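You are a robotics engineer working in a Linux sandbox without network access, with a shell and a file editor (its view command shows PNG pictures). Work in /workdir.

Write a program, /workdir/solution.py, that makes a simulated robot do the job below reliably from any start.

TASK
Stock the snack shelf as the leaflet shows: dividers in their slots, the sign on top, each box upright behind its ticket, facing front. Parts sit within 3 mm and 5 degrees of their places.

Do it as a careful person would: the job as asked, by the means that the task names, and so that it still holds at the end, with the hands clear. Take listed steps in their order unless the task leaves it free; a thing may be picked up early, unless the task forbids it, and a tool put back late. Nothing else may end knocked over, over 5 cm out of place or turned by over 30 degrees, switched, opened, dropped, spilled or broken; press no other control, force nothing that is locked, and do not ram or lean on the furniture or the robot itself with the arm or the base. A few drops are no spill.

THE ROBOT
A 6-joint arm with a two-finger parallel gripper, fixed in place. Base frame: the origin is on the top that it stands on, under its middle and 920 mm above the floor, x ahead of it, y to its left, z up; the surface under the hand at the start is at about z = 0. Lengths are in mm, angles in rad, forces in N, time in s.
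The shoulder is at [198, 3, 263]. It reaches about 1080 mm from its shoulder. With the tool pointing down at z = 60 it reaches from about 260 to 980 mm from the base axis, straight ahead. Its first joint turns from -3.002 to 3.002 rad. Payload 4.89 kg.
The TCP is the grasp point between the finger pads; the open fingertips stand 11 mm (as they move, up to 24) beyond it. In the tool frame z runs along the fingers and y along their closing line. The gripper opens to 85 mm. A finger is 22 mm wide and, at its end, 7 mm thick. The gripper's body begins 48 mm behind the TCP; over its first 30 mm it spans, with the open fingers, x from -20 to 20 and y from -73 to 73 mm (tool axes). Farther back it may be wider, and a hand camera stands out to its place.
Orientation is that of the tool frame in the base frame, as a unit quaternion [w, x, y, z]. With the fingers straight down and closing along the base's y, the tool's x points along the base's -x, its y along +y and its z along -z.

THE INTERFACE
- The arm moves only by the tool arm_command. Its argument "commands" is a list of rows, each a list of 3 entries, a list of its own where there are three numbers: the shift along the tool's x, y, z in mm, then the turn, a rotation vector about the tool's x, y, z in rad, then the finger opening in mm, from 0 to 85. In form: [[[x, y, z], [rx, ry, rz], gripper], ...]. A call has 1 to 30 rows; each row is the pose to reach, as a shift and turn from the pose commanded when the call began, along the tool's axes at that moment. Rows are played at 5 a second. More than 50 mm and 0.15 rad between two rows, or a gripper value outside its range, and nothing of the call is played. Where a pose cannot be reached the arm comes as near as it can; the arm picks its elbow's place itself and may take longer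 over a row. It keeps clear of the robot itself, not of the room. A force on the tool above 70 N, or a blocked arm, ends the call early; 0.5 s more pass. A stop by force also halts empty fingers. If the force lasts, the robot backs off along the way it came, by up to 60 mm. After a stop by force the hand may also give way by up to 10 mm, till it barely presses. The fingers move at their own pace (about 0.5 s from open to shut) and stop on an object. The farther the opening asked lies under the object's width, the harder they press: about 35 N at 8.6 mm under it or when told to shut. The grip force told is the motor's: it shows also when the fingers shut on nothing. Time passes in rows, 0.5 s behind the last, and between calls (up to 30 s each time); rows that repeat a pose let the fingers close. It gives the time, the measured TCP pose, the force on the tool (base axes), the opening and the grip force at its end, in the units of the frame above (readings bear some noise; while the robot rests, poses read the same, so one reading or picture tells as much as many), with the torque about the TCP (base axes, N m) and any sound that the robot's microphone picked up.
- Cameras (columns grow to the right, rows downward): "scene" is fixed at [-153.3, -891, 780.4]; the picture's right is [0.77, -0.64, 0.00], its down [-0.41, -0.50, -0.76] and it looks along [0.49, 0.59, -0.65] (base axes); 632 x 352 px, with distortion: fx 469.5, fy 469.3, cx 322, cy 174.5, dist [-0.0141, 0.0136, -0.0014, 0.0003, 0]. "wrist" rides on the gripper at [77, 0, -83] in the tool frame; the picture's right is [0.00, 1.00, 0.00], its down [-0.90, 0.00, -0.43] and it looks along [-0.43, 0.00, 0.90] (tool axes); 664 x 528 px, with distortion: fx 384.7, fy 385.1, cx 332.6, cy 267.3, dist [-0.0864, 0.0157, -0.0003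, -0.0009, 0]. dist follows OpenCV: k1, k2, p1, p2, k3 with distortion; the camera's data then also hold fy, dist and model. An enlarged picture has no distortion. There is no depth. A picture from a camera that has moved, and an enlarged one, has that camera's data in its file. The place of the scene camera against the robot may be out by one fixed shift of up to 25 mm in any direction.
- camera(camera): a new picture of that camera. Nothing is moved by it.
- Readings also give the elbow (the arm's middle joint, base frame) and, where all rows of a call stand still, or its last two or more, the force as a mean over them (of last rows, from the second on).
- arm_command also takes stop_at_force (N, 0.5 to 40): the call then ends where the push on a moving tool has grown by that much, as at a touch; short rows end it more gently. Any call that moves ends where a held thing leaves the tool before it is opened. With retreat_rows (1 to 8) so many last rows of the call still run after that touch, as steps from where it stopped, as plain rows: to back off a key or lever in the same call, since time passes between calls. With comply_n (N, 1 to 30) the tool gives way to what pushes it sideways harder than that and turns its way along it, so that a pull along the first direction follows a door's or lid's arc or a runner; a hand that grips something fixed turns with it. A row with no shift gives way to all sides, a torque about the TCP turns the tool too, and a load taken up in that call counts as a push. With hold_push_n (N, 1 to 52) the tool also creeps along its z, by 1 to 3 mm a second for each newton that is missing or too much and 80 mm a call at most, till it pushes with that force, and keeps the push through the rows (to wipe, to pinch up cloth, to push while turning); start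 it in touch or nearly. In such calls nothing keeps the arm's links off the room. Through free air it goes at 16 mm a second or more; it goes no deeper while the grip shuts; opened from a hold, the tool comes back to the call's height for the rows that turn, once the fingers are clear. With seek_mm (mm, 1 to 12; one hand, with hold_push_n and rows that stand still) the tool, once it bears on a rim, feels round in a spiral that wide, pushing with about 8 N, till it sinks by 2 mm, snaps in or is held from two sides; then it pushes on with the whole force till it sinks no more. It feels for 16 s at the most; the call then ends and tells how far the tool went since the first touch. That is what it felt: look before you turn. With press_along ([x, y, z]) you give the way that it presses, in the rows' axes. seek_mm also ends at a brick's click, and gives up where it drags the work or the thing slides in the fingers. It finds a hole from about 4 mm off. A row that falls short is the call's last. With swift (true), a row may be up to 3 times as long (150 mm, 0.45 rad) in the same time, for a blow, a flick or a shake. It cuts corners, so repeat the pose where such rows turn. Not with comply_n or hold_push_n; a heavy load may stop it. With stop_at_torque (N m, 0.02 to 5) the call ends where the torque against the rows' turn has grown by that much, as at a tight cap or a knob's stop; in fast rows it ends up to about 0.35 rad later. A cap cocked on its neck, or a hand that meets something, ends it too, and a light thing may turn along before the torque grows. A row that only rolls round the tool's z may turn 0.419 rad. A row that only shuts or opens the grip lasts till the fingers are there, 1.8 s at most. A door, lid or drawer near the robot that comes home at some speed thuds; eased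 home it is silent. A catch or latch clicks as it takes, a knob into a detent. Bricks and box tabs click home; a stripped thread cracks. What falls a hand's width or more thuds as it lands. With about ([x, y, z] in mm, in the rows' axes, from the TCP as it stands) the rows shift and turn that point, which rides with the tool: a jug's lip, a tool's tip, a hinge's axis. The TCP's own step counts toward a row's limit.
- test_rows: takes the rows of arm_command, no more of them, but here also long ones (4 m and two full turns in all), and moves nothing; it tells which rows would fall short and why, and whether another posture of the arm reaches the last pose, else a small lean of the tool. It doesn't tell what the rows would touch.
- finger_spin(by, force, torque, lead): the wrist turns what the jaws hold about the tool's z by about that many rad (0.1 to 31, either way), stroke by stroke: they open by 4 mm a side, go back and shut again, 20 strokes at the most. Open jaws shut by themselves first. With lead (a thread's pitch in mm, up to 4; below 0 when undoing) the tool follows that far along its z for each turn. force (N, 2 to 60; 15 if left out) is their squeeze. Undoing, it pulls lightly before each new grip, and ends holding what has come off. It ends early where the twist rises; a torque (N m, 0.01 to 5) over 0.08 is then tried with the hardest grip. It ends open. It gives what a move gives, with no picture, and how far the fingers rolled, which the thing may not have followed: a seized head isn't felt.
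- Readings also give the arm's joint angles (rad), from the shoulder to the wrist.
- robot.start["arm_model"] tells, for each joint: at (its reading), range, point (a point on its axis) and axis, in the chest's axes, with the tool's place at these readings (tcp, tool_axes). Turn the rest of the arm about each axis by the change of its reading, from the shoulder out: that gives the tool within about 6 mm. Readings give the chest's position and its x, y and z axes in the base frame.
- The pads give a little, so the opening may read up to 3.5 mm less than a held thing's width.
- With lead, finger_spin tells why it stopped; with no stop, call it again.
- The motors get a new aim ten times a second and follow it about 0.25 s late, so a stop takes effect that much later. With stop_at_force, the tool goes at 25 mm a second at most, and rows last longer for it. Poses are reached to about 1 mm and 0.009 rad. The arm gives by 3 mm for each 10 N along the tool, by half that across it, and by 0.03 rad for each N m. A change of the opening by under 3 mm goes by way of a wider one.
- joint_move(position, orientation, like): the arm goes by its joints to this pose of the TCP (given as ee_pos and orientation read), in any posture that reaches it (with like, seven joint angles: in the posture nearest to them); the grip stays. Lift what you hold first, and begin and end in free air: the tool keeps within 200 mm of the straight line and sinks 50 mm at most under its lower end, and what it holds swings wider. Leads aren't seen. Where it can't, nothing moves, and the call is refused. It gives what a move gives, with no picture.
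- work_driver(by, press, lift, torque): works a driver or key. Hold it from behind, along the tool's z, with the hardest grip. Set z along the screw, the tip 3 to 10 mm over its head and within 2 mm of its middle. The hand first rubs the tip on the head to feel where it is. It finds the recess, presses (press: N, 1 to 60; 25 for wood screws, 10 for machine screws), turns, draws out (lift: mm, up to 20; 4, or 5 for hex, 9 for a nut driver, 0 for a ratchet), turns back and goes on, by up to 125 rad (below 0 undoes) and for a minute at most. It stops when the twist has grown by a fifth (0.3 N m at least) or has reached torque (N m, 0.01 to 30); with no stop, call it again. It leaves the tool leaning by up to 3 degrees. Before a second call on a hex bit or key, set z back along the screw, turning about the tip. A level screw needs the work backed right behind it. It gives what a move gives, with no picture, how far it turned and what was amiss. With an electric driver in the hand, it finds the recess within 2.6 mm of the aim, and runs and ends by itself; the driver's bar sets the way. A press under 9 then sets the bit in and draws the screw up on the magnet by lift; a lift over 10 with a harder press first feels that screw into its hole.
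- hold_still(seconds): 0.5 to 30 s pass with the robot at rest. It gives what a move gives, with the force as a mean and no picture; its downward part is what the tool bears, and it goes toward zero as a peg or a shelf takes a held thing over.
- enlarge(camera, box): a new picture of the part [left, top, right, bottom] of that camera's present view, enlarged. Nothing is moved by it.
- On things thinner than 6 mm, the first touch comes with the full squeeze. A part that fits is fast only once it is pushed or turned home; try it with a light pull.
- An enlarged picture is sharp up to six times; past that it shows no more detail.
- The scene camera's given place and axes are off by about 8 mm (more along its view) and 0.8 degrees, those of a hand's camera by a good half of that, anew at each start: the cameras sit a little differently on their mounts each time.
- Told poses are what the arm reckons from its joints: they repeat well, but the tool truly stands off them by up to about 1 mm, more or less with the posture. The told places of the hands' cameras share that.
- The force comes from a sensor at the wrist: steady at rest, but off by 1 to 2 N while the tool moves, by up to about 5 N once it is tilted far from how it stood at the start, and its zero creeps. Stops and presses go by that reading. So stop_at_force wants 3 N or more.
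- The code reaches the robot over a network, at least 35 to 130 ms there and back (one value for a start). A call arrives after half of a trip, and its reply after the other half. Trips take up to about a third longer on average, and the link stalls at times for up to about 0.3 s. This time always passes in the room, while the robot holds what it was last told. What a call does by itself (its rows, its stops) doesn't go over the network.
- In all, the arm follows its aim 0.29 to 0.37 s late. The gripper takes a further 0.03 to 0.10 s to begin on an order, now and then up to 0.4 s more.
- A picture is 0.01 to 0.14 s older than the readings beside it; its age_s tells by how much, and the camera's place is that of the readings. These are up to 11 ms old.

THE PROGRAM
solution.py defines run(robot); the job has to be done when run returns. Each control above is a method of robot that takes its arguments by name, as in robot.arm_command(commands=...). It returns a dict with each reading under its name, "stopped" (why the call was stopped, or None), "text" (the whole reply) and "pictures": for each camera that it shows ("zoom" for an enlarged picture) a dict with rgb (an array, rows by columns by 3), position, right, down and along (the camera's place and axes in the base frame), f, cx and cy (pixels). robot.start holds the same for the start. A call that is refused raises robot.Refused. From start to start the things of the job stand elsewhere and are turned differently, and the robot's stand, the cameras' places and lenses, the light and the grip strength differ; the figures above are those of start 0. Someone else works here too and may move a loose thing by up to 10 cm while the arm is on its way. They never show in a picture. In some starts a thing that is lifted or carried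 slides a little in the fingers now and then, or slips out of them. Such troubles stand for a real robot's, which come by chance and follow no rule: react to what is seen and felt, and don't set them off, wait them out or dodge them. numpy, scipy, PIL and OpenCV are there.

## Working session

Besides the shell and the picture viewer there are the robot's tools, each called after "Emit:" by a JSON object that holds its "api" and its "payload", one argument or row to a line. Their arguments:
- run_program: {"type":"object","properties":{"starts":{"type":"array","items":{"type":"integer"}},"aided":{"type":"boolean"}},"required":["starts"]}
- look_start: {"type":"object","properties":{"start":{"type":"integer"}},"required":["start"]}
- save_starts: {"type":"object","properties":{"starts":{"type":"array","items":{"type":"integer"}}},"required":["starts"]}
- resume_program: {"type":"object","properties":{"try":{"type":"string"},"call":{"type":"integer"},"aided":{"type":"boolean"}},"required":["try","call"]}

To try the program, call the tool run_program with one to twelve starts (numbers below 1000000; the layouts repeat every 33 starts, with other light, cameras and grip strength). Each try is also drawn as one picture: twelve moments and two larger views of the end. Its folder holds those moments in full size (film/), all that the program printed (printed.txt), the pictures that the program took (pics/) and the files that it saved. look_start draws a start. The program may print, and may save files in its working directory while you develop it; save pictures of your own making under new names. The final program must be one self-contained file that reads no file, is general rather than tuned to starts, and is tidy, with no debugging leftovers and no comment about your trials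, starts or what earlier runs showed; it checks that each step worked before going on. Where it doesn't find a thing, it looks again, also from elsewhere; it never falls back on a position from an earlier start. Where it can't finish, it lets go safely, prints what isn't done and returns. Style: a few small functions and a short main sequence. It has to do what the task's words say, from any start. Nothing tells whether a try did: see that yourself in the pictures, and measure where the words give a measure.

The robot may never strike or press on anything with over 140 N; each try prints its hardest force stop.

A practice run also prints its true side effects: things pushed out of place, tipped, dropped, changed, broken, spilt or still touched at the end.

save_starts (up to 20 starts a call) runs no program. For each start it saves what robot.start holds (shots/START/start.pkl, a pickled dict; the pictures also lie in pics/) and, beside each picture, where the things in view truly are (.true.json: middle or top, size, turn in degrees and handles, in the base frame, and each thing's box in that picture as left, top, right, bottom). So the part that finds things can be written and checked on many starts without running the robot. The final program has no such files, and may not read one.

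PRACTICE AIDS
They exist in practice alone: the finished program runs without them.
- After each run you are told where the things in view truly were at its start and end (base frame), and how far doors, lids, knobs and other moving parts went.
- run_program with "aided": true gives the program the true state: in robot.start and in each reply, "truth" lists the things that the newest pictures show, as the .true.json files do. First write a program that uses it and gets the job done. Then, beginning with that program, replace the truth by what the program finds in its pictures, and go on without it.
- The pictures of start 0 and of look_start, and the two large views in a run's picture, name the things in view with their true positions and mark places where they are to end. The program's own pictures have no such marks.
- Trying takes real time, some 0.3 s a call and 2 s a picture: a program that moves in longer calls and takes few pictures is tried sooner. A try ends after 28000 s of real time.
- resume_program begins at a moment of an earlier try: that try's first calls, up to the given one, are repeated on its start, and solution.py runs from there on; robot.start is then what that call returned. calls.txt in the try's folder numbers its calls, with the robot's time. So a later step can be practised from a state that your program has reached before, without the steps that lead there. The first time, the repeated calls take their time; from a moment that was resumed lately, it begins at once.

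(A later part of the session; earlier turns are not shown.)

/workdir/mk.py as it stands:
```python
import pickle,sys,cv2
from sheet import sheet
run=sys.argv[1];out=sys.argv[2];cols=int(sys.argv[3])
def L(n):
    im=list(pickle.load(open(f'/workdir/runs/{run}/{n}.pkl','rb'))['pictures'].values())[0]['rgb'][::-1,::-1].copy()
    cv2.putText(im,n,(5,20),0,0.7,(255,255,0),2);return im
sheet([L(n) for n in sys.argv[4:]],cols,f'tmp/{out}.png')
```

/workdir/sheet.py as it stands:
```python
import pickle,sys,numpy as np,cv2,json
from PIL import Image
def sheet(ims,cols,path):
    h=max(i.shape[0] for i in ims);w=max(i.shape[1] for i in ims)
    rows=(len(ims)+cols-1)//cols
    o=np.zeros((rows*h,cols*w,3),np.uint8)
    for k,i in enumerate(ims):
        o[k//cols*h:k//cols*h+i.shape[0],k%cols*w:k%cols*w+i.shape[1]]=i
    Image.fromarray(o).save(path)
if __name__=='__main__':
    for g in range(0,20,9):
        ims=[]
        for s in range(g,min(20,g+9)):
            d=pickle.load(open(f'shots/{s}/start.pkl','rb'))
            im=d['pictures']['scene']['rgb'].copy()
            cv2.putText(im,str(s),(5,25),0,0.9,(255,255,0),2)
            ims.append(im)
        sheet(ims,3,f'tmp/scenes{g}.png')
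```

View /workdir/tmp/a.png

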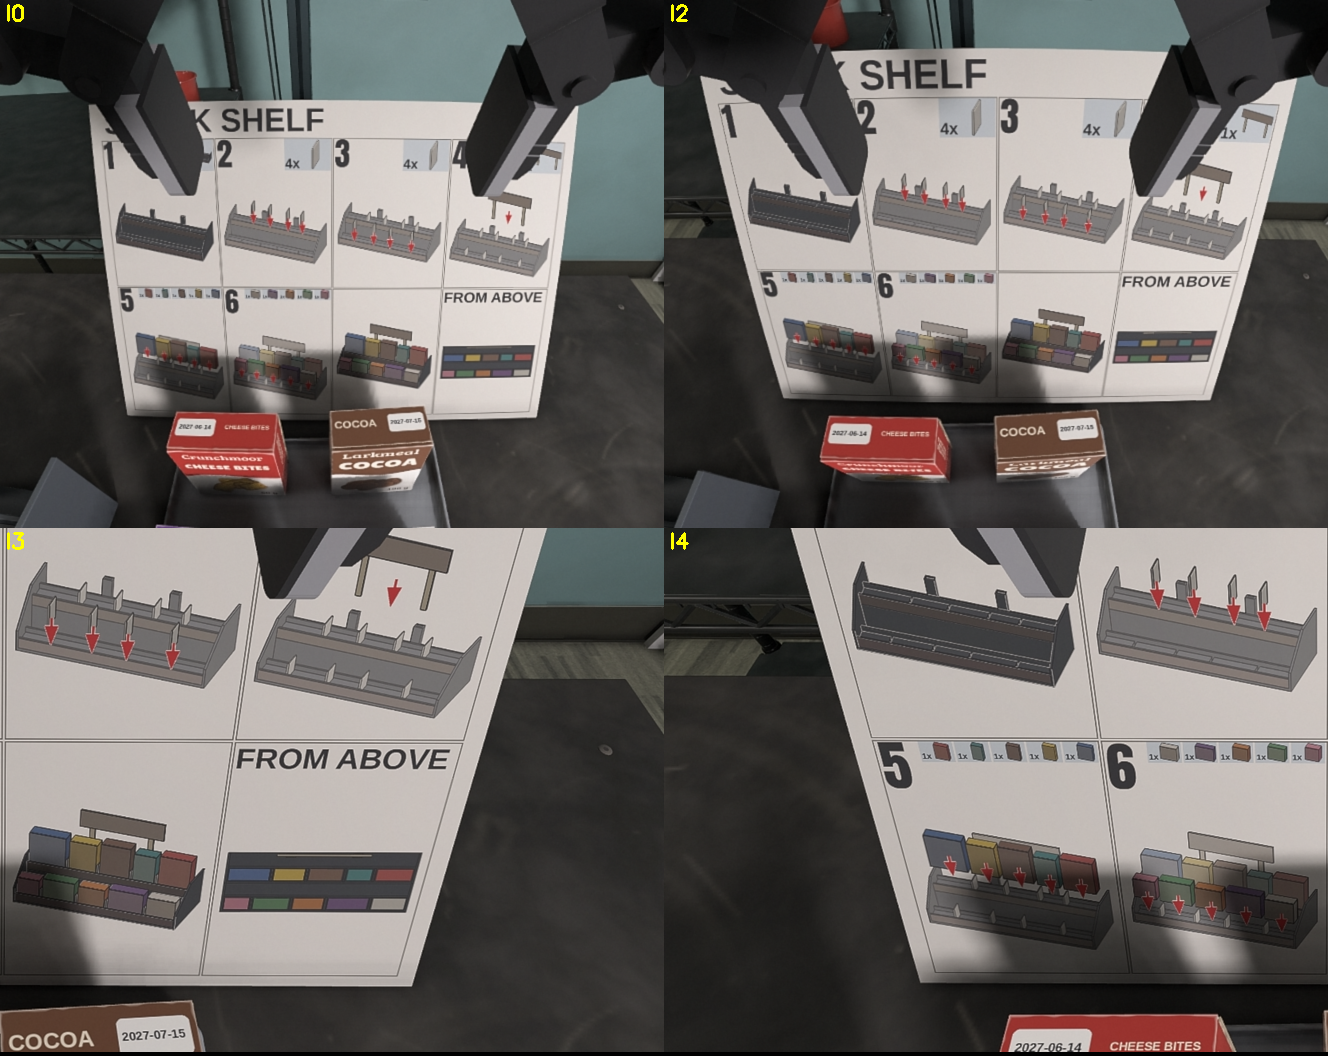

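View /workdir/tmp/b.png

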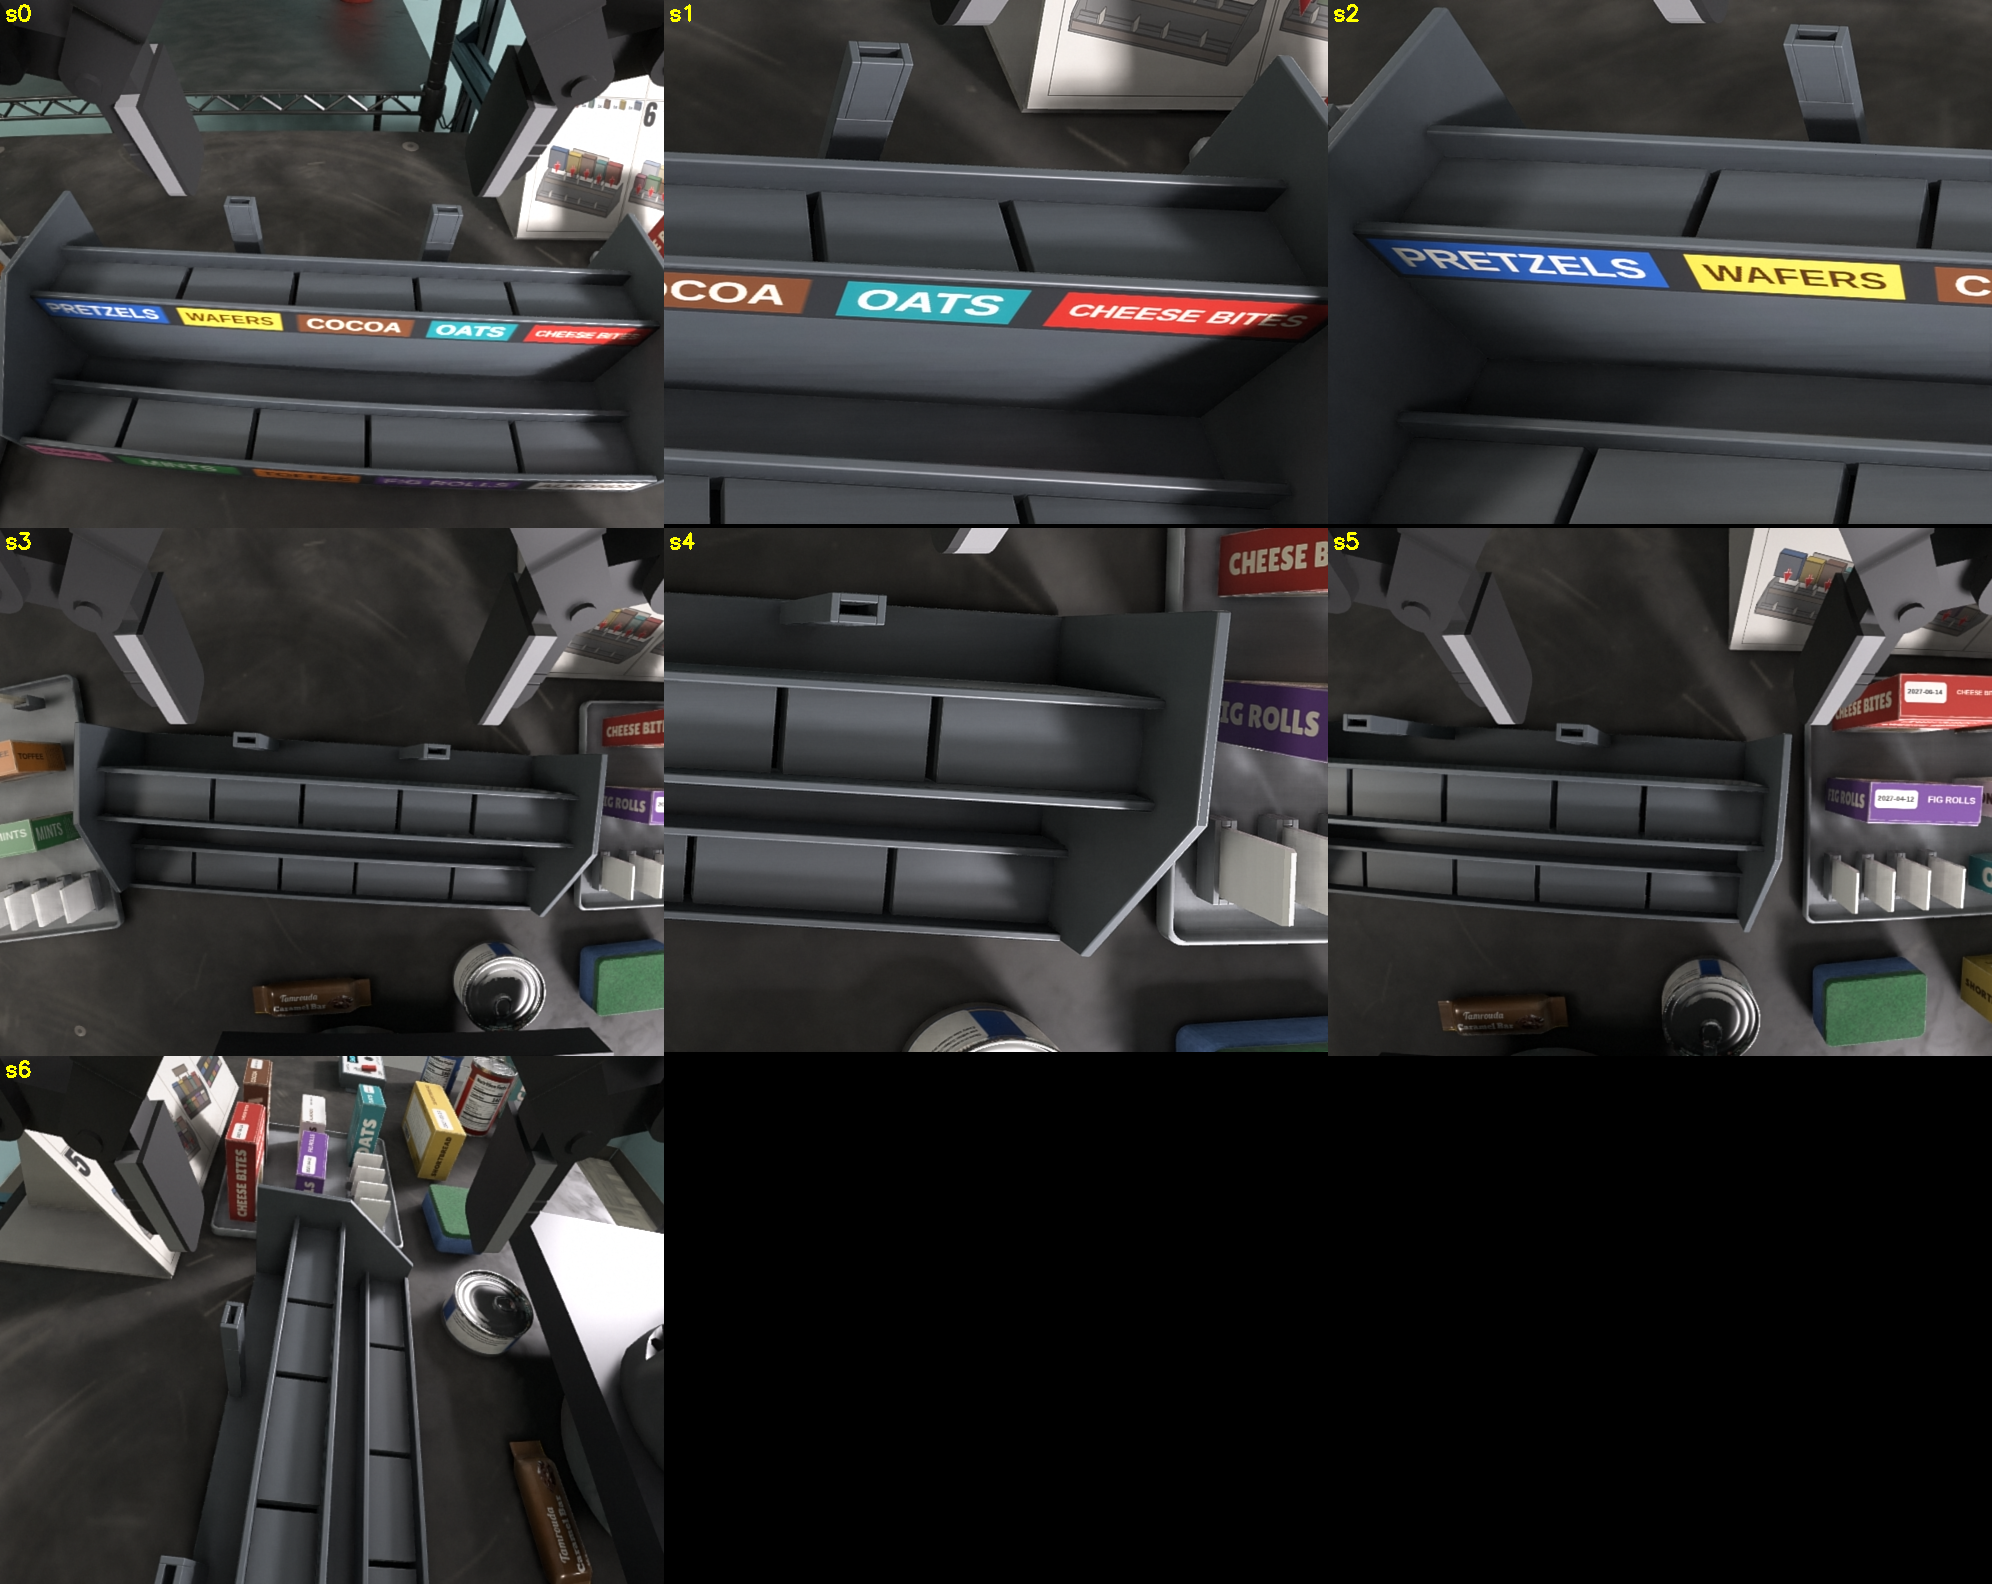

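View /workdir/tmp/c.png

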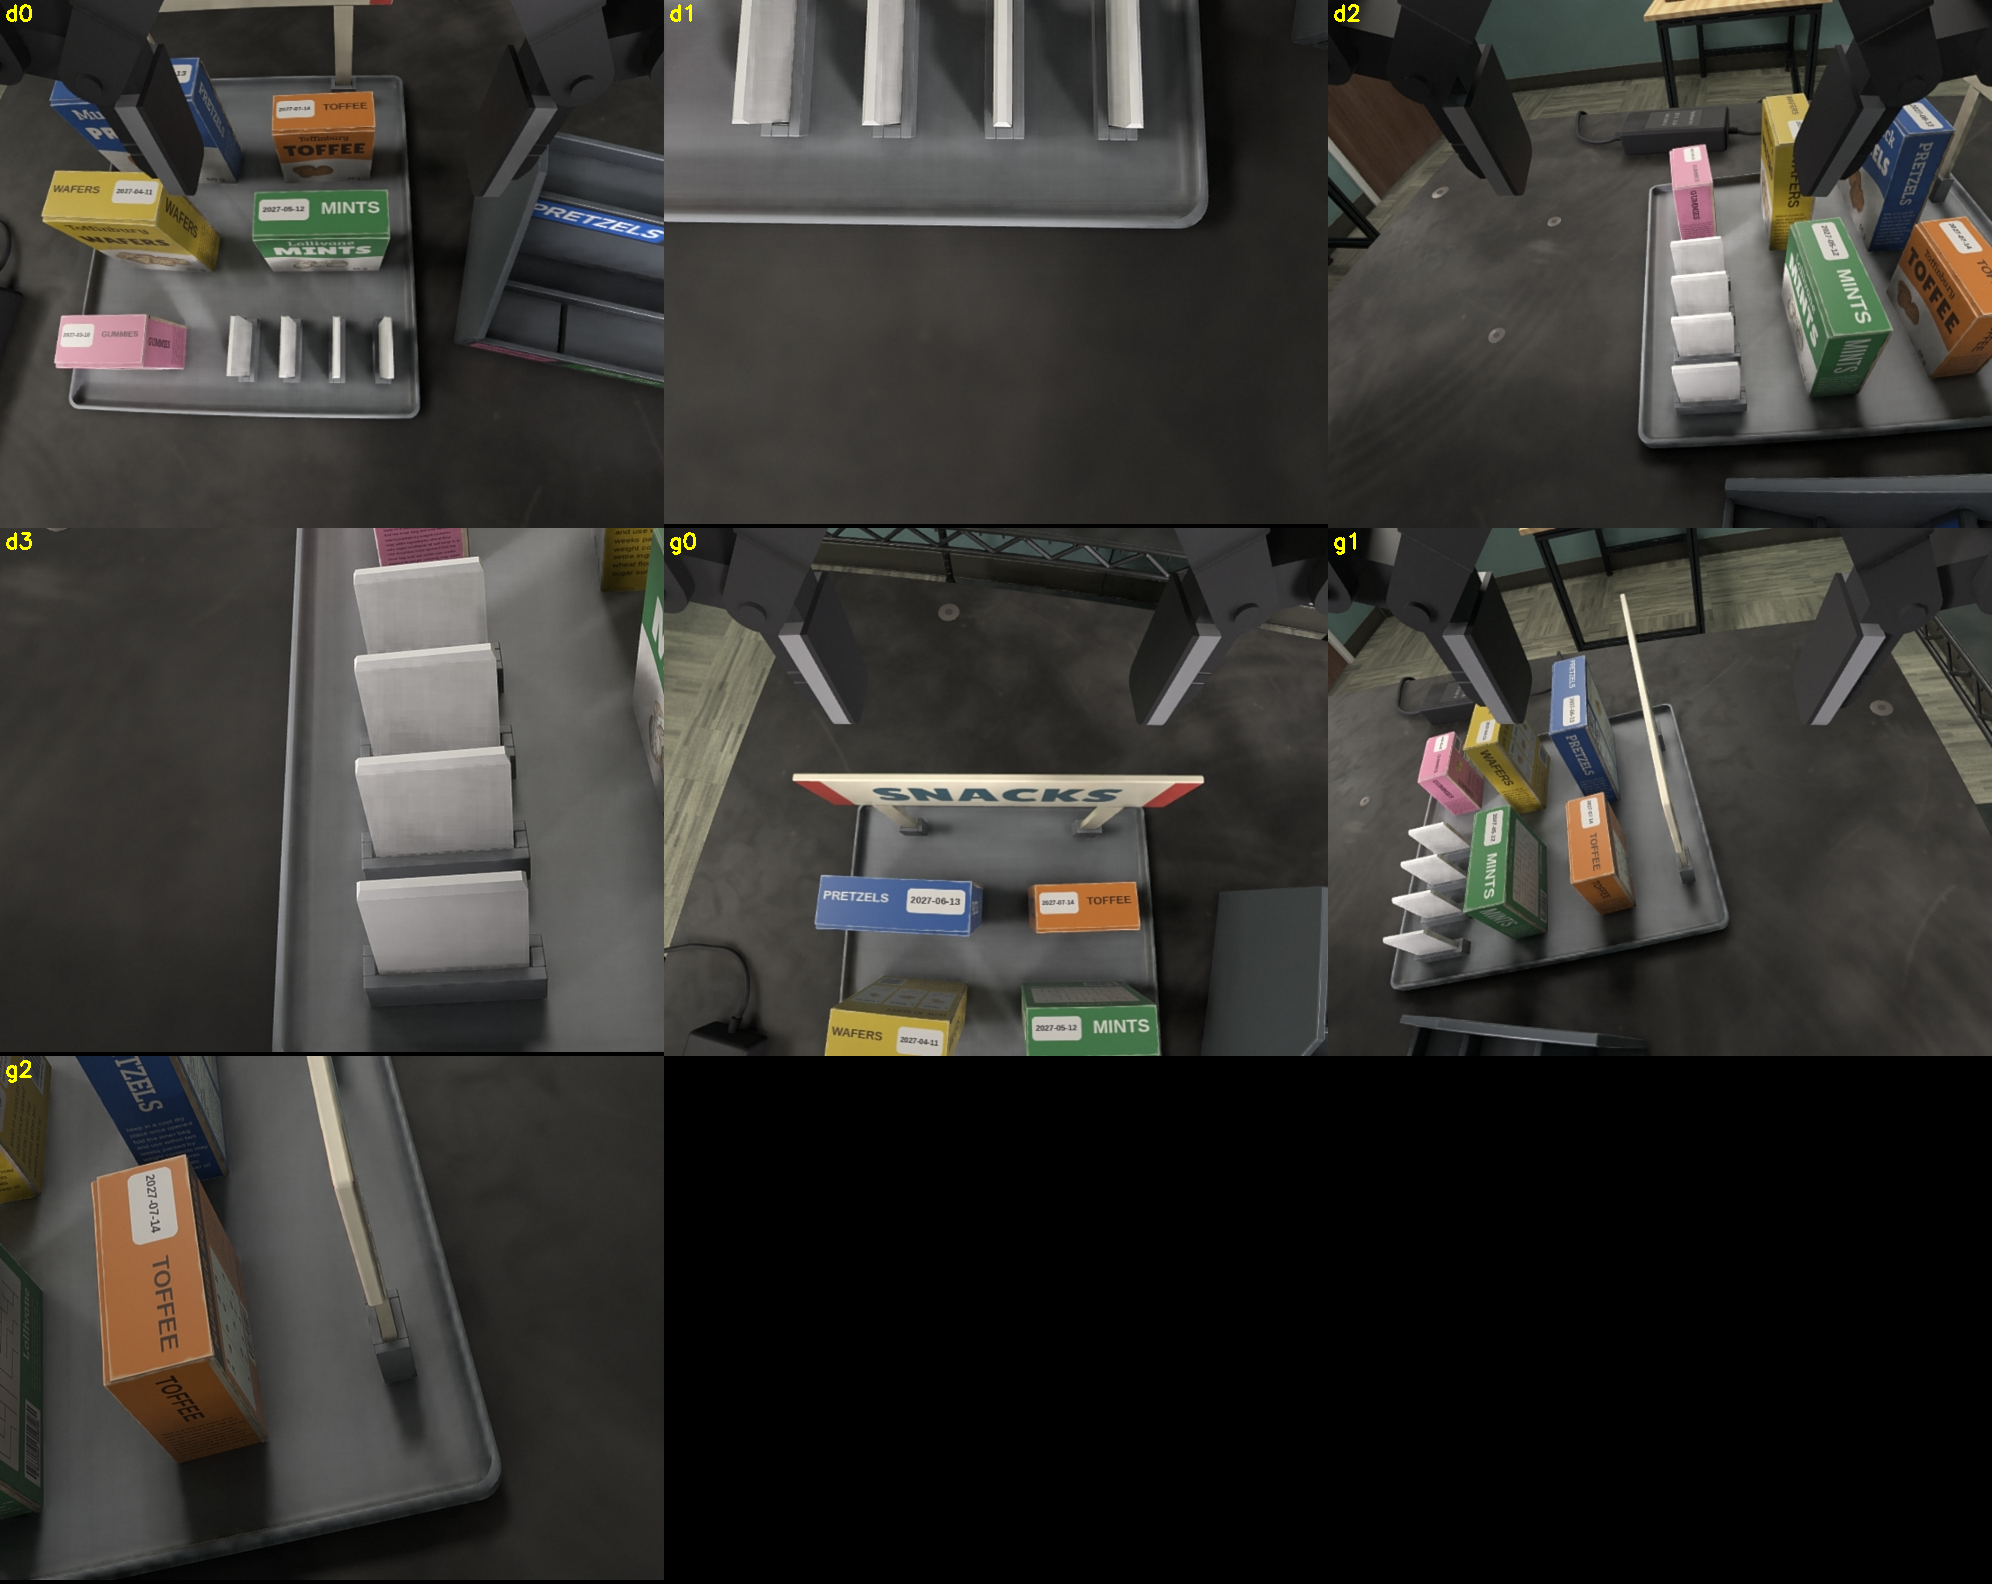

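```bash
cd /workdir; cat > dev.py <<'E'
import numpy as np, pickle
from scipy.spatial.transform import Rotation as Rot
def q2R(q): return Rot.from_quat([q[1],q[2],q[3],q[0]]).as_matrix()
def down(yaw,pitch=0,roll=0):
    R0=np.diag([-1.,1,-1])
    return Rot.from_euler('z',yaw,degrees=True).as_matrix()@Rot.from_euler('y',-pitch,degrees=True).as_matrix()@Rot.from_euler('x',roll,degrees=True).as_matrix()@R0
class Arm:
    def __init__(s,robot):
        s.r=robot;s.p=np.array(robot.start['ee_pos'],float);s.R=q2R(robot.start['orientation']);s.g=85;s.n=0;s.o=robot.start
    def go(s,p,R=None,g=None,step=45,hold=0,quiet=False,**kw):
        R=s.R if R is None else R
        p=np.array(p,float);g=s.g if g is None else g
        d=s.R.T@(p-s.p);rv=Rot.from_matrix(s.R.T@R).as_rotvec()
        n=int(max(1,np.ceil(np.linalg.norm(d)/step),np.ceil(np.linalg.norm(rv)/0.14)))
        rows=[[list(d*k/n),list(rv*k/n),g] for k in range(1,n+1)]
        rows+=[rows[-1]]*hold
        t=s.r.test_rows(commands=rows)
        if 'every row' not in t['text']:
            print('SKIP',p,t['text']);return None
        o=s.r.arm_command(commands=rows,**kw);s.p=p;s.R=R;s.g=g;s.o=o
        if o['stopped']:
            print('STOP',o['text']);s.p=np.array(o['ee_pos']);s.R=q2R(o['orientation'])
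        if not quiet: s.show(o,p,R)
        return o
    def show(s,o,p,R):
        print(o['clock'],np.round(p,1),'err',np.round(np.array(o['ee_pos'])-p,1),np.round(Rot.from_matrix(R.T@q2R(o['orientation'])).as_rotvec(),3),'F',o['contact_force'],'w',o['width'],o['grasp_force'])
    def shot(s,name,zoom=None,cam='wrist'):
        o=s.r.camera(camera=cam) if zoom is None else s.r.enlarge(camera=cam,box=zoom)
        o=dict(o);o['state']={k:v for k,v in s.o.items() if k!='pictures'}
        pickle.dump(o,open(name+'.pkl','wb'))
        return o
E
cat > solution.py <<'E'
import sys; sys.path.append('/workdir')
from dev import *
def run(robot):
    a=Arm(robot)
    C=np.array([342,27,0.]);Rs=Rot.from_euler('z',-93,degrees=True).as_matrix()
    def view(name,loc,yaw,pitch,dist,zoom=True):
        R=down(yaw-3,pitch);t=C+Rs@np.array(loc,float)
        cam=t-dist*(R@np.array([-0.43,0,0.903]));p=cam-R@np.array([77,0,-83.])
        if a.go(p,R) is None: return
        for k in range(2):
            a.o=robot.hold_still(seconds=0.5);a.show(a.o,p,R)
        a.shot(name)
        if zoom: a.shot(name+'z',[182,110,482,350])
    a.go([400,30,300],down(0),85)
    view('v0',[0,0,60],0,-25,330)
    view('v1',[130,0,60],0,-25,300)
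    view('v2',[-130,0,60],0,-25,300)
    view('v3',[-130,-10,50],0,10,260)
    view('v4',[130,-10,50],0,10,260)
    view('v5',[0,-10,50],0,5,260)
    a.go([400,30,300],down(0),85)
    view('v6',[150,0,60],-90,10,280)
    view('v7',[50,40,80],-90,0,240)
    view('v8',[0,20,60],-140,10,300)
    view('v9',[100,30,60],-170,15,300)
    view('v10',[-80,30,60],-170,15,300)
    a.go([400,30,300],down(-90),85)
    a.go([400,30,300],down(0),85)
    view('v11',[-150,0,60],90,10,280)
    view('v12',[-50,40,80],90,0,240)
    view('v13',[-150,0,60],45,10,280)
    view('v14',[150,0,60],-45,10,280)
E
```

```text
(no output)
```

Emit:
{"api": "run_program", "payload": {
  "starts": [4]
}}

```text
start 4: the program ran to its end; ended at 59 s after 83 calls; force stops 0; side effects: none; picture: runs/006_start4/film.png
truly, at the start (base frame, mm): stepped snack shelf middle [342.0, 27.0, 56.0], turned -93.0 degrees; gummy box middle [234.0, 445.0, 34.0], turned -78.0 degrees; shelf divider middle [247.0, 372.0, 30.0], turned -80.0 degrees; mint box middle [326.0, 334.0, 39.0], turned -79.0 degrees; shelf divider middle [252.0, 342.0, 30.0], turned -80.0 degrees; toffee box middle [397.0, 346.0, 37.0], turned -78.0 degrees; shelf divider middle [290.0, -345.0, 30.0], turned -89.0 degrees; fig roll box middle [361.0, -293.0, 41.0], turned -92.0 degrees; shelf divider middle [290.0, -315.0, 30.0], turned -89.0 degrees; almond box middle [364.0, -407.0, 38.0], turned -88.0 degrees; pretzel box middle [378.0, 458.0, 54.0], turned -81.0 degrees; shelf divider middle [257.0, 313.0, 30.0], turned -80.0 degrees; wafer box middle [307.0, 446.0, 52.0], turned -83.0 degrees; shelf divider middle [262.0, 283.0, 30.0], turned -80.0 degrees; cocoa box middle [436.0, -405.0, 56.0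], turned -87.0 degrees; shelf divider middle [289.0, -285.0, 30.0], turned -89.0 degrees
truly, at the end (base frame, mm): stepped snack shelf middle [342.0, 27.0, 56.0], turned -93.0 degrees; gummy box middle [234.0, 445.0, 34.0], turned -78.0 degrees; shelf divider middle [247.0, 372.0, 30.0], turned -80.0 degrees; mint box middle [326.0, 334.0, 39.0], turned -79.0 degrees; shelf divider middle [252.0, 342.0, 30.0], turned -80.0 degrees; toffee box middle [397.0, 346.0, 37.0], turned -78.0 degrees; shelf divider middle [290.0, -345.0, 30.0], turned -89.0 degrees; fig roll box middle [361.0, -293.0, 41.0], turned -92.0 degrees; shelf divider middle [290.0, -315.0, 30.0], turned -89.0 degrees; almond box middle [364.0, -407.0, 38.0], turned -88.0 degrees; pretzel box middle [378.0, 458.0, 54.0], turned -81.0 degrees; shelf divider middle [257.0, 313.0, 30.0], turned -80.0 degrees; wafer box middle [307.0, 446.0, 52.0], turned -83.0 degrees; shelf divider middle [262.0, 283.0, 30.0], turned -80.0 degrees; cocoa box middle [436.0, -405.0, 56.0], turned -87.0 degrees; shelf divider middle [289.0, -285.0, 30.0], turned -89.0 degrees
5.4 [380.7   1.1 213.7] err [0.2 0.1 0.1] [-0.    -0.003 -0.004] F [0.5, -1.1, -0.3] w 85.2 0.1
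26.5 [380.7   1.1 213.7] err [0.2 0.1 0.2] [-0.004  0.002 -0.004] F [0.2, -1.2, -0.3] w 85.2 0.1
27.5 [380.7   1.1 213.7] err [0.2 0.1 0.2] [-0.004  0.002 -0.004] F [0.0, -1.0, 0.0] w 85.2 0.1
29.8 [428.9  76.4 236. ] err [0.2 0.1 0.1] [-0.001  0.001  0.002] F [0.0, -0.9, 0.2] w 85.2 0.1
30.8 [428.9  76.4 236. ] err [ 0.1 -0.1 -0. ] [-0.002  0.003  0.001] F [-0.4, -1.2, 0.6] w 85.2 0.0
31.9 [428.9  76.4 236. ] err [ 0.1 -0.1 -0. ] [-0.002  0.003  0.001] F [-0.5, -1.4, 0.3] w 85.2 0.0
33.5 [464.8 -62.4 228. ] err [-0.3 -0.4  0.7] [-0.    -0.004 -0.003] F [0.4, -1.2, -0.5] w 85.2 0.0
34.6 [464.8 -62.4 228. ] err [-0.4 -0.3 -0.3] [-0.    -0.004 -0.003] F [-0.9, -1.0, -0.5] w 85.2 0.0
35.6 [464.8 -62.4 228. ] err [-0.4 -0.3 -0.2] [-0.    -0.002 -0.003] F [-0.4, -0.7, -0.4] w 85.2 0.1
37.5 [474.3 117.4 228. ] err [-0.3  0.2 -0.3] [-0.004 -0.004 -0.002] F [-0.1, -0.6, -0.2] w 85.2 0.1
38.6 [474.3 117.4 228. ] err [-0.3 -0.2 -0.2] [-0.    -0.002 -0.001] F [0.6, -0.9, -0.7] w 85.2 0.0
39.6 [474.3 117.4 228. ] err [-0.3 -0.2 -0.2] [-0.    -0.004 -0.003] F [0.6, -1.1, -0.5] w 85.2 0.2
42.7 [400.  30. 300.] err [ 0.1  0.1 -0.1] [-0.001  0.004 -0.003] F [0.4, -0.8, -0.4] w 85.2 0.0
45.8 [400.  30. 300.] err [ 0.1  0.4 -0.1] [ 0.    -0.004 -0.002] F [0.7, -0.8, -0.3] w 85.2 0.0
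48.7 [346.1 104.7 219.7] err [-0.2 -0.3  0.6] [ 0.001 -0.001 -0.004] F [-0.1, -1.5, -0.6] w 85.2 0.0
49.8 [346.1 104.7 219.7] err [-0.1 -0.3  0.6] [-0.    -0.003 -0.001] F [-0.3, -1.8, -1.2] w 85.2 0.0
50.9 [346.1 104.7 219.7] err [-0.1 -0.3  0.6] [ 0.001 -0.001 -0.001] F [-0.2, -1.8, -1.2] w 85.2 0.0
52.1 [383.2  48.7 213.7] err [-0.4  0.   0.1] [-0.001 -0.001 -0.004] F [0.5, -1.0, -0.2] w 85.2 0.0
53.1 [383.2  48.7 213.7] err [-0.6  0.1  0.2] [ 0.     0.003 -0.001] F [0.7, -0.8, 0.0] w 85.2 0.0
54.2 [383.2  48.7 213.7] err [-0.6  0.1  0.2] [ 0.     0.003 -0.001] F [0.5, -0.9, 0.3] w 85.2 0.0
56.2 [296.2 128.5 219.7] err [-0.5 -0.1  0.1] [ 0.004 -0.004 -0.   ] F [0.7, -1.2, -0.6] w 85.2 0.1
57.3 [296.2 128.5 219.7] err [-0.3 -0.2 -0. ] [ 0.001 -0.003 -0.002] F [0.2, -1.8, -0.2] w 85.2 0.1
58.4 [296.2 128.5 219.7] err [-0.3 -0.2 -0. ] [ 0.001 -0.003 -0.002] F [0.1, -1.9, -0.8] w 85.2 0.1
SKIP [285.81625334 -69.11480323 219.72341786] would fall short: row 6, 7, 8, 9, 10, 11, 12 (row 6: the arm would meet the robot's body; short by 4.0 mm and 0.035 rad; another posture of the arm reaches the last pose)
```

```bash
cd /workdir; grep SKIP runs/006_start4/printed.txt; ls runs/006_start4/*.pkl | tr '\n' ' '; python3 - <<'E'
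import pickle,numpy as np
from dev import *
import glob
for f in sorted(glob.glob('runs/006_start4/v*.pkl')):
    o=pickle.load(open(f,'rb'));p=list(o['pictures'].values())[0];s=o['state']
    R=q2R(s['orientation']);Rc=np.array([p['right'],p['down'],p['along']]).T
    print(f[-8:],np.round(R.T@(p['position']-s['ee_pos']),2),np.round(Rot.from_matrix(R.T@Rc).as_rotvec(),4),s['orientation'],s['joint angles'])
print(s['text'])
E
python3 mk.py 006_start4 a 3 v0 v1z v2z v7z v9 v12z
```

```text
SKIP [264.66548819 -99.12547495 193.43116417] would fall short: row 2, 3, 4, 5, 6 (row 2: the arm would meet the robot's body; short by 39.0 mm and 0.0 rad; no clear posture reaches the last pose from here; it does with the tool turned by [-0.175, 0.192, -0.035] rad about the base axes)
SKIP [284.18327043  30.0300464  198.16941143] would fall short: row 2, 3 (row 2: the arm would meet the robot's body; short by 18.0 mm and 0.017 rad; another posture of the arm reaches the last pose)
SKIP [285.81625334 -69.11480323 219.72341786] would fall short: row 6, 7, 8, 9, 10, 11, 12 (row 6: the arm would meet the robot's body; short by 4.0 mm and 0.035 rad; another posture of the arm reaches the last pose)
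runs/006_start4/v0.pkl runs/006_start4/v0z.pkl runs/006_start4/v1.pkl runs/006_start4/v10.pkl runs/006_start4/v10z.pkl runs/006_start4/v11.pkl runs/006_start4/v11z.pkl runs/006_start4/v12.pkl runs/006_start4/v12z.pkl runs/006_start4/v13.pkl runs/006_start4/v13z.pkl runs/006_start4/v1z.pkl runs/006_start4/v2.pkl runs/006_start4/v2z.pkl runs/006_start4/v3.pkl runs/006_start4/v3z.pkl runs/006_start4/v6.pkl runs/006_start4/v6z.pkl runs/006_start4/v7.pkl runs/006_start4/v7z.pkl runs/006_start4/v8.pkl runs/006_start4/v8z.pkl runs/006_start4/v9.pkl runs/006_start4/v9z.pkl 4/v0.pkl [ 76.78   0.26 -83.83] [-0.3483 -0.3489  1.5411] [-0.216, 0.023, 0.976, 0.008] [-0.281, -0.148, 0.0, 2.086, 1.51, 1.665, -0.215]
/v0z.pkl [ 76.78   0.26 -83.83] [-0.3483 -0.3489  1.5412] [-0.216, 0.023, 0.976, 0.008] [-0.281, -0.148, 0.0, 2.086, 1.51, 1.665, -0.215]
4/v1.pkl [ 7.667e+01  5.000e-02 -8.362e+01] [-0.3499 -0.3489  1.5423] [-0.215, 0.024, 0.976, 0.006] [-0.585, -0.098, 0.0, 2.136, 1.66, 1.785, -0.494]
/v10.pkl [ 77.03  -0.32 -83.73] [-0.3478 -0.3474  1.5427] [0.008, 0.989, 0.062, -0.132] [-0.019, 0.094, 0.0, 2.009, 1.841, 1.607, 3.004]
v10z.pkl [ 77.02  -0.22 -83.73] [-0.3478 -0.3474  1.5427] [0.008, 0.989, 0.062, -0.132] [-0.019, 0.094, 0.0, 2.009, 1.841, 1.607, 3.004]
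/v11.pkl [ 76.42  -0.48 -83.24] [-0.3498 -0.3497  1.5408] [0.064, -0.686, 0.722, 0.06] [-0.264, -0.463, 0.0, 2.513, 2.014, 1.398, -1.787]
v11z.pkl [ 76.42  -0.48 -83.24] [-0.3498 -0.3497  1.5408] [0.064, -0.686, 0.722, 0.06] [-0.264, -0.463, 0.0, 2.513, 2.014, 1.398, -1.787]
/v12.pkl [ 76.61  -0.49 -83.48] [-0.3503 -0.3501  1.5406] [-0.001, -0.689, 0.725, -0.001] [-0.271, -0.318, 0.0, 2.456, 2.14, 1.573, -1.792]
v12z.pkl [ 76.61  -0.49 -83.48] [-0.3502 -0.3502  1.5406] [-0.001, -0.689, 0.725, -0.001] [-0.271, -0.318, 0.0, 2.456, 2.14, 1.573, -1.792]
/v13.pkl [ 76.3    0.14 -83.27] [-0.3495 -0.3497  1.5416] [0.083, -0.358, 0.93, 0.031] [-0.175, -0.737, 0.0, 2.648, 2.023, 1.433, -0.901]
v13z.pkl [ 76.3    0.14 -83.27] [-0.3495 -0.3497  1.5416] [0.083, -0.358, 0.93, 0.031] [-0.175, -0.737, 0.0, 2.648, 2.023, 1.433, -0.901]
/v1z.pkl [ 7.667e+01  5.000e-02 -8.362e+01] [-0.3499 -0.3489  1.5423] [-0.215, 0.024, 0.976, 0.006] [-0.585, -0.098, 0.0, 2.136, 1.66, 1.785, -0.494]
4/v2.pkl [ 76.65   0.45 -83.52] [-0.3501 -0.3489  1.5421] [-0.215, 0.024, 0.976, 0.006] [0.037, -0.035, 0.0, 2.065, 1.597, 1.532, 0.079]
/v2z.pkl [ 76.65   0.45 -83.52] [-0.3501 -0.3489  1.5421] [-0.215, 0.024, 0.976, 0.006] [0.037, -0.035, 0.0, 2.065, 1.597, 1.532, 0.079]
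4/v3.pkl [ 76.28   0.25 -83.42] [-0.3513 -0.349   1.5422] [0.085, 0.025, 0.996, 0.0] [0.143, -0.593, 0.0, 2.7, 2.276, 1.599, 0.19]
/v3z.pkl [ 76.28   0.25 -83.42] [-0.3513 -0.349   1.5422] [0.085, 0.025, 0.996, 0.0] [0.143, -0.593, 0.0, 2.7, 2.276, 1.599, 0.19]
4/v6.pkl [ 77.08   0.56 -83.16] [-0.3486 -0.347   1.5434] [0.059, 0.721, 0.688, -0.062] [-0.534, -0.482, 0.0, 2.557, 2.155, 1.721, 1.079]
/v6z.pkl [ 77.08   0.56 -83.16] [-0.3486 -0.347   1.5434] [0.059, 0.721, 0.688, -0.062] [-0.534, -0.482, 0.0, 2.557, 2.155, 1.721, 1.079]
4/v7.pkl [ 76.82   0.47 -83.68] [-0.3469 -0.3481  1.5423] [0.001, 0.724, 0.69, 0.002] [-0.431, -0.339, 0.0, 2.47, 2.131, 1.567, 1.189]
/v7z.pkl [ 76.82   0.47 -83.68] [-0.3469 -0.3481  1.5423] [0.001, 0.724, 0.69, 0.002] [-0.431, -0.339, 0.0, 2.47, 2.131, 1.567, 1.189]
4/v8.pkl [ 7.731e+01 -4.000e-02 -8.322e+01] [-0.3478 -0.3492  1.5417] [0.028, 0.945, 0.316, -0.081] [-0.082, -0.106, 0.0, 2.208, 1.972, 1.686, 2.423]
/v8z.pkl [ 7.731e+01 -4.000e-02 -8.322e+01] [-0.3478 -0.3492  1.5417] [0.028, 0.945, 0.316, -0.081] [-0.082, -0.106, 0.0, 2.208, 1.972, 1.686, 2.423]
4/v9.pkl [ 77.13  -0.12 -83.35] [-0.3487 -0.3491  1.5424] [0.008, 0.989, 0.062, -0.131] [-0.405, 0.044, 0.0, 2.073, 1.887, 1.703, 2.627]
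/v9z.pkl [ 77.13  -0.12 -83.35] [-0.3487 -0.3491  1.5424] [0.008, 0.989, 0.062, -0.131] [-0.405, 0.044, 0.0, 2.073, 1.887, 1.703, 2.627]
clock: 35.6
ee_pos: [464.4, -62.7, 227.8]
orientation: [0.008, 0.989, 0.062, -0.131]
contact_force: [-0.4, -0.7, -0.4]
mean force: [-0.81, -1.03, -0.46]
ft_torque: [0.1, -0.06, -0.03]
width: 85.2
grasp_force: 0.1
joint angles: [-0.405, 0.044, 0.0, 2.073, 1.887, 1.703, 2.627]
elbow: [79.9, -1.0, 688.0]
chest position: [-0.3, -0.0, 263.2]
chest axes: [[1.0, 0.0, 0.0], [0.0, 1.0, 0.0], [0.0, 0.0, 1.0]]
```

View /workdir/tmp/a.png

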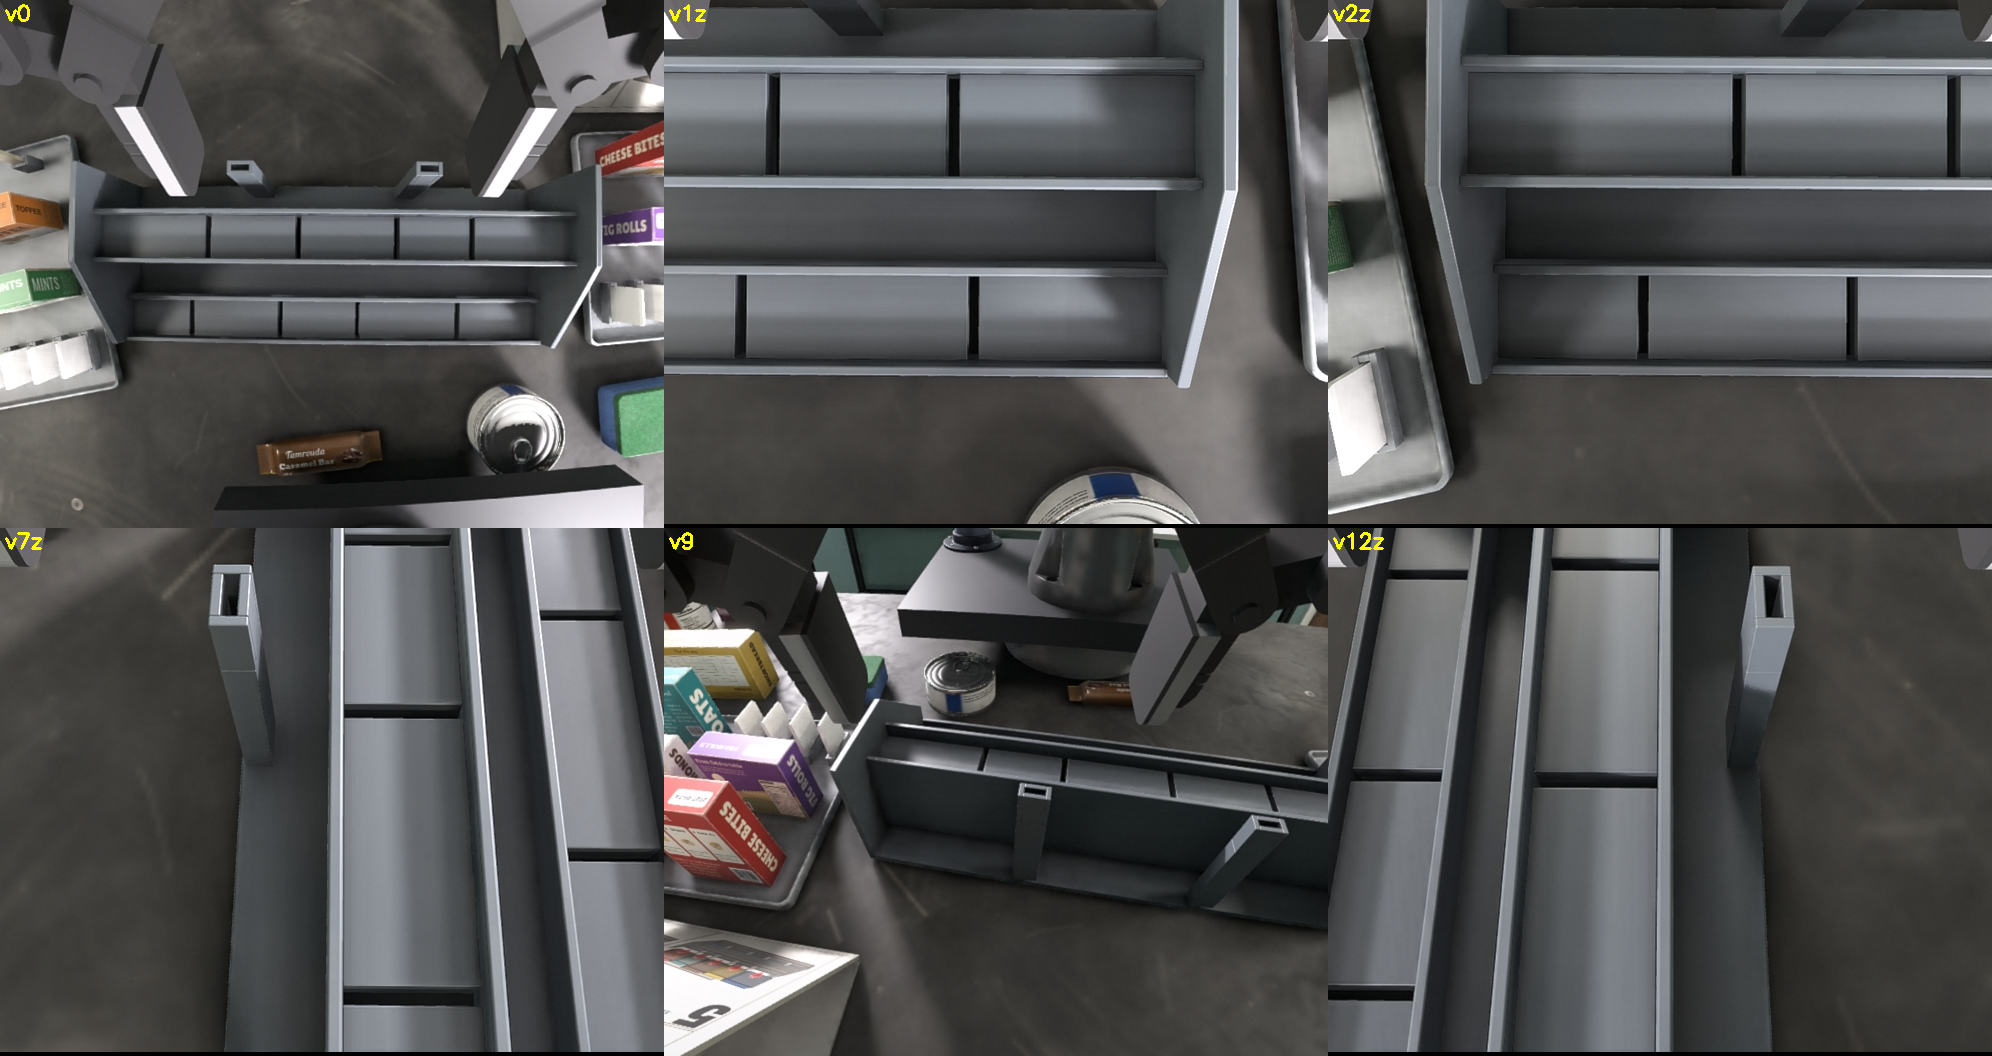

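```bash
cd /workdir; cat > vis.py <<'E'
import numpy as np,pickle,cv2
from scipy.spatial.transform import Rotation as Rot
from PIL import Image
from sheet import sheet
def load(run,n):
    return list(pickle.load(open(f'/workdir/runs/{run}/{n}.pkl','rb'))['pictures'].values())[0]
def K(p): return np.array([[p['f'],0,p['cx']],[0,p.get('fy',p['f']),p['cy']],[0,0,1]])
def Rc(p):
    R=np.array([p['right'],p['down'],p['along']]).T;u,_,v=np.linalg.svd(R);return u@v
def ray(p,uv,flip=True):
    h,w=p['rgb'].shape[:2];uv=np.array(uv,float)
    if flip: uv=np.array([w-1,h-1])-uv
    n=cv2.undistortPoints(uv.reshape(1,1,2),K(p),np.array(p.get('dist',np.zeros(5))))[0,0]
    d=Rc(p)@np.array([n[0],n[1],1]);return p['position'],d/np.linalg.norm(d)
def tri(obs):
    A=np.zeros((3,3));b=np.zeros(3);rs=[ray(p,uv) for p,uv in obs]
    for o,d in rs:
        M=np.eye(3)-np.outer(d,d);A+=M;b+=M@o
    x=np.linalg.solve(A,b)
    return x,[round(float(np.linalg.norm(np.cross(x-o,d))),1) for o,d in rs]
E
python3 - <<'E'
from vis import *
V={n:load('006_start4',n) for n in ['v0','v1z','v2z','v7z','v9','v12z']}
C=np.array([342,27,0.]);Rs=Rot.from_euler('z',-93,degrees=True).as_matrix()
def T(name,*o):
    x,e=tri([(V[o[i]],o[i+1]) for i in range(0,len(o),2)]);print(name,np.round(Rs.T@(x-C),1),e)
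T('sockR','v0',(429,165),'v7z',(231,65),'v9',(371,263))
T('sockL','v0',(240,165),'v12z',(445,64),'v9',(605,295))
T('wall back top','v0',(599,166),'v9',(169,241))
T('knee','v0',(600,266),'v1z',(567,190),'v9',(214,173))
T('front top','v0',(554,346),'v1z',(520,386),'v9',(254,180))
T('up back rail R','v0',(575,214),'v1z',(537,63),'v9',(206,231))
T('up front rail R','v0',(576,264),'v1z',(537,184),'v9',(224,196))
T('lo back rail R','v0',(537,299),'v1z',(502,271))
T('lo front rail R','v0',(538,343),'v1z',(502,372))
T('up slot4 back','v0',(472,219),'v1z',(289,75),'v7z',(344,184))
T('up slot3 back','v0',(396,218),'v1z',(109,75),'v7z',(344,472))
T('up slot3 front','v0',(396,258),'v1z',(109,176),'v7z',(478,470))
T('up slot2 back','v0',(298,217),'v12z',(328,252))
T('lo slot4 back','v0',(457,303),'v1z',(309,277),'v7z',(541,87))
T('lo slot3 back','v0',(357,302),'v1z',(77,276),'v7z',(569,327))
T('lo slot1 back','v0',(192,301),'v2z',(315,277))
T('lo slot2 back','v0',(280,301),'v2z',(524,277))
T('up slot1 back','v0',(208,217),'v2z',(410,75),'v12z',(329,46))
E
```

```text
sockR [ 69.6  69.2 110.5] [1.7, 1.2, 1.5]
sockL [-69.3  70.3 111.5] [1.6, 0.9, 0.8]
wall back top [201.5  72.5 109.1] [1.9, 1.9]
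knee [201.6  -3.2 107.9] [2.3, 1.0, 3.1]
front top [202.3 -77.8  44.4] [2.9, 0.4, 3.2]
up back rail R [196.9  39.   85.8] [1.5, 2.0, 3.3]
up front rail R [197.3  -1.6  86.1] [1.6, 1.6, 2.9]
lo back rail R [200.1 -36.2  23.1] [0.1, 0.1]
lo front rail R [199.3 -77.5  27.3] [0.9, 0.9]
up slot4 back [114.3  42.1  -1.8] [28.0, 6.5, 26.1]
up slot3 back [24.  41.8  6.8] [39.3, 10.5, 48.4]
up slot3 front [24.3 -0.9 11.4] [38.5, 11.1, 48.6]
up slot2 back [-28.8  37.3  75.5] [2.1, 2.1]
lo slot4 back [120.7 -40.6  18.6] [1.2, 1.4, 1.8]
lo slot3 back [ 23.6 -40.2  17.9] [1.0, 1.0, 1.8]
lo slot1 back [-137.   -40.    18.5] [0.3, 0.3]
lo slot2 back [-50.1 -39.3  19.1] [0.0, 0.0]
up slot1 back [-103.3   37.4   72.3] [1.9, 0.6, 1.8]
```

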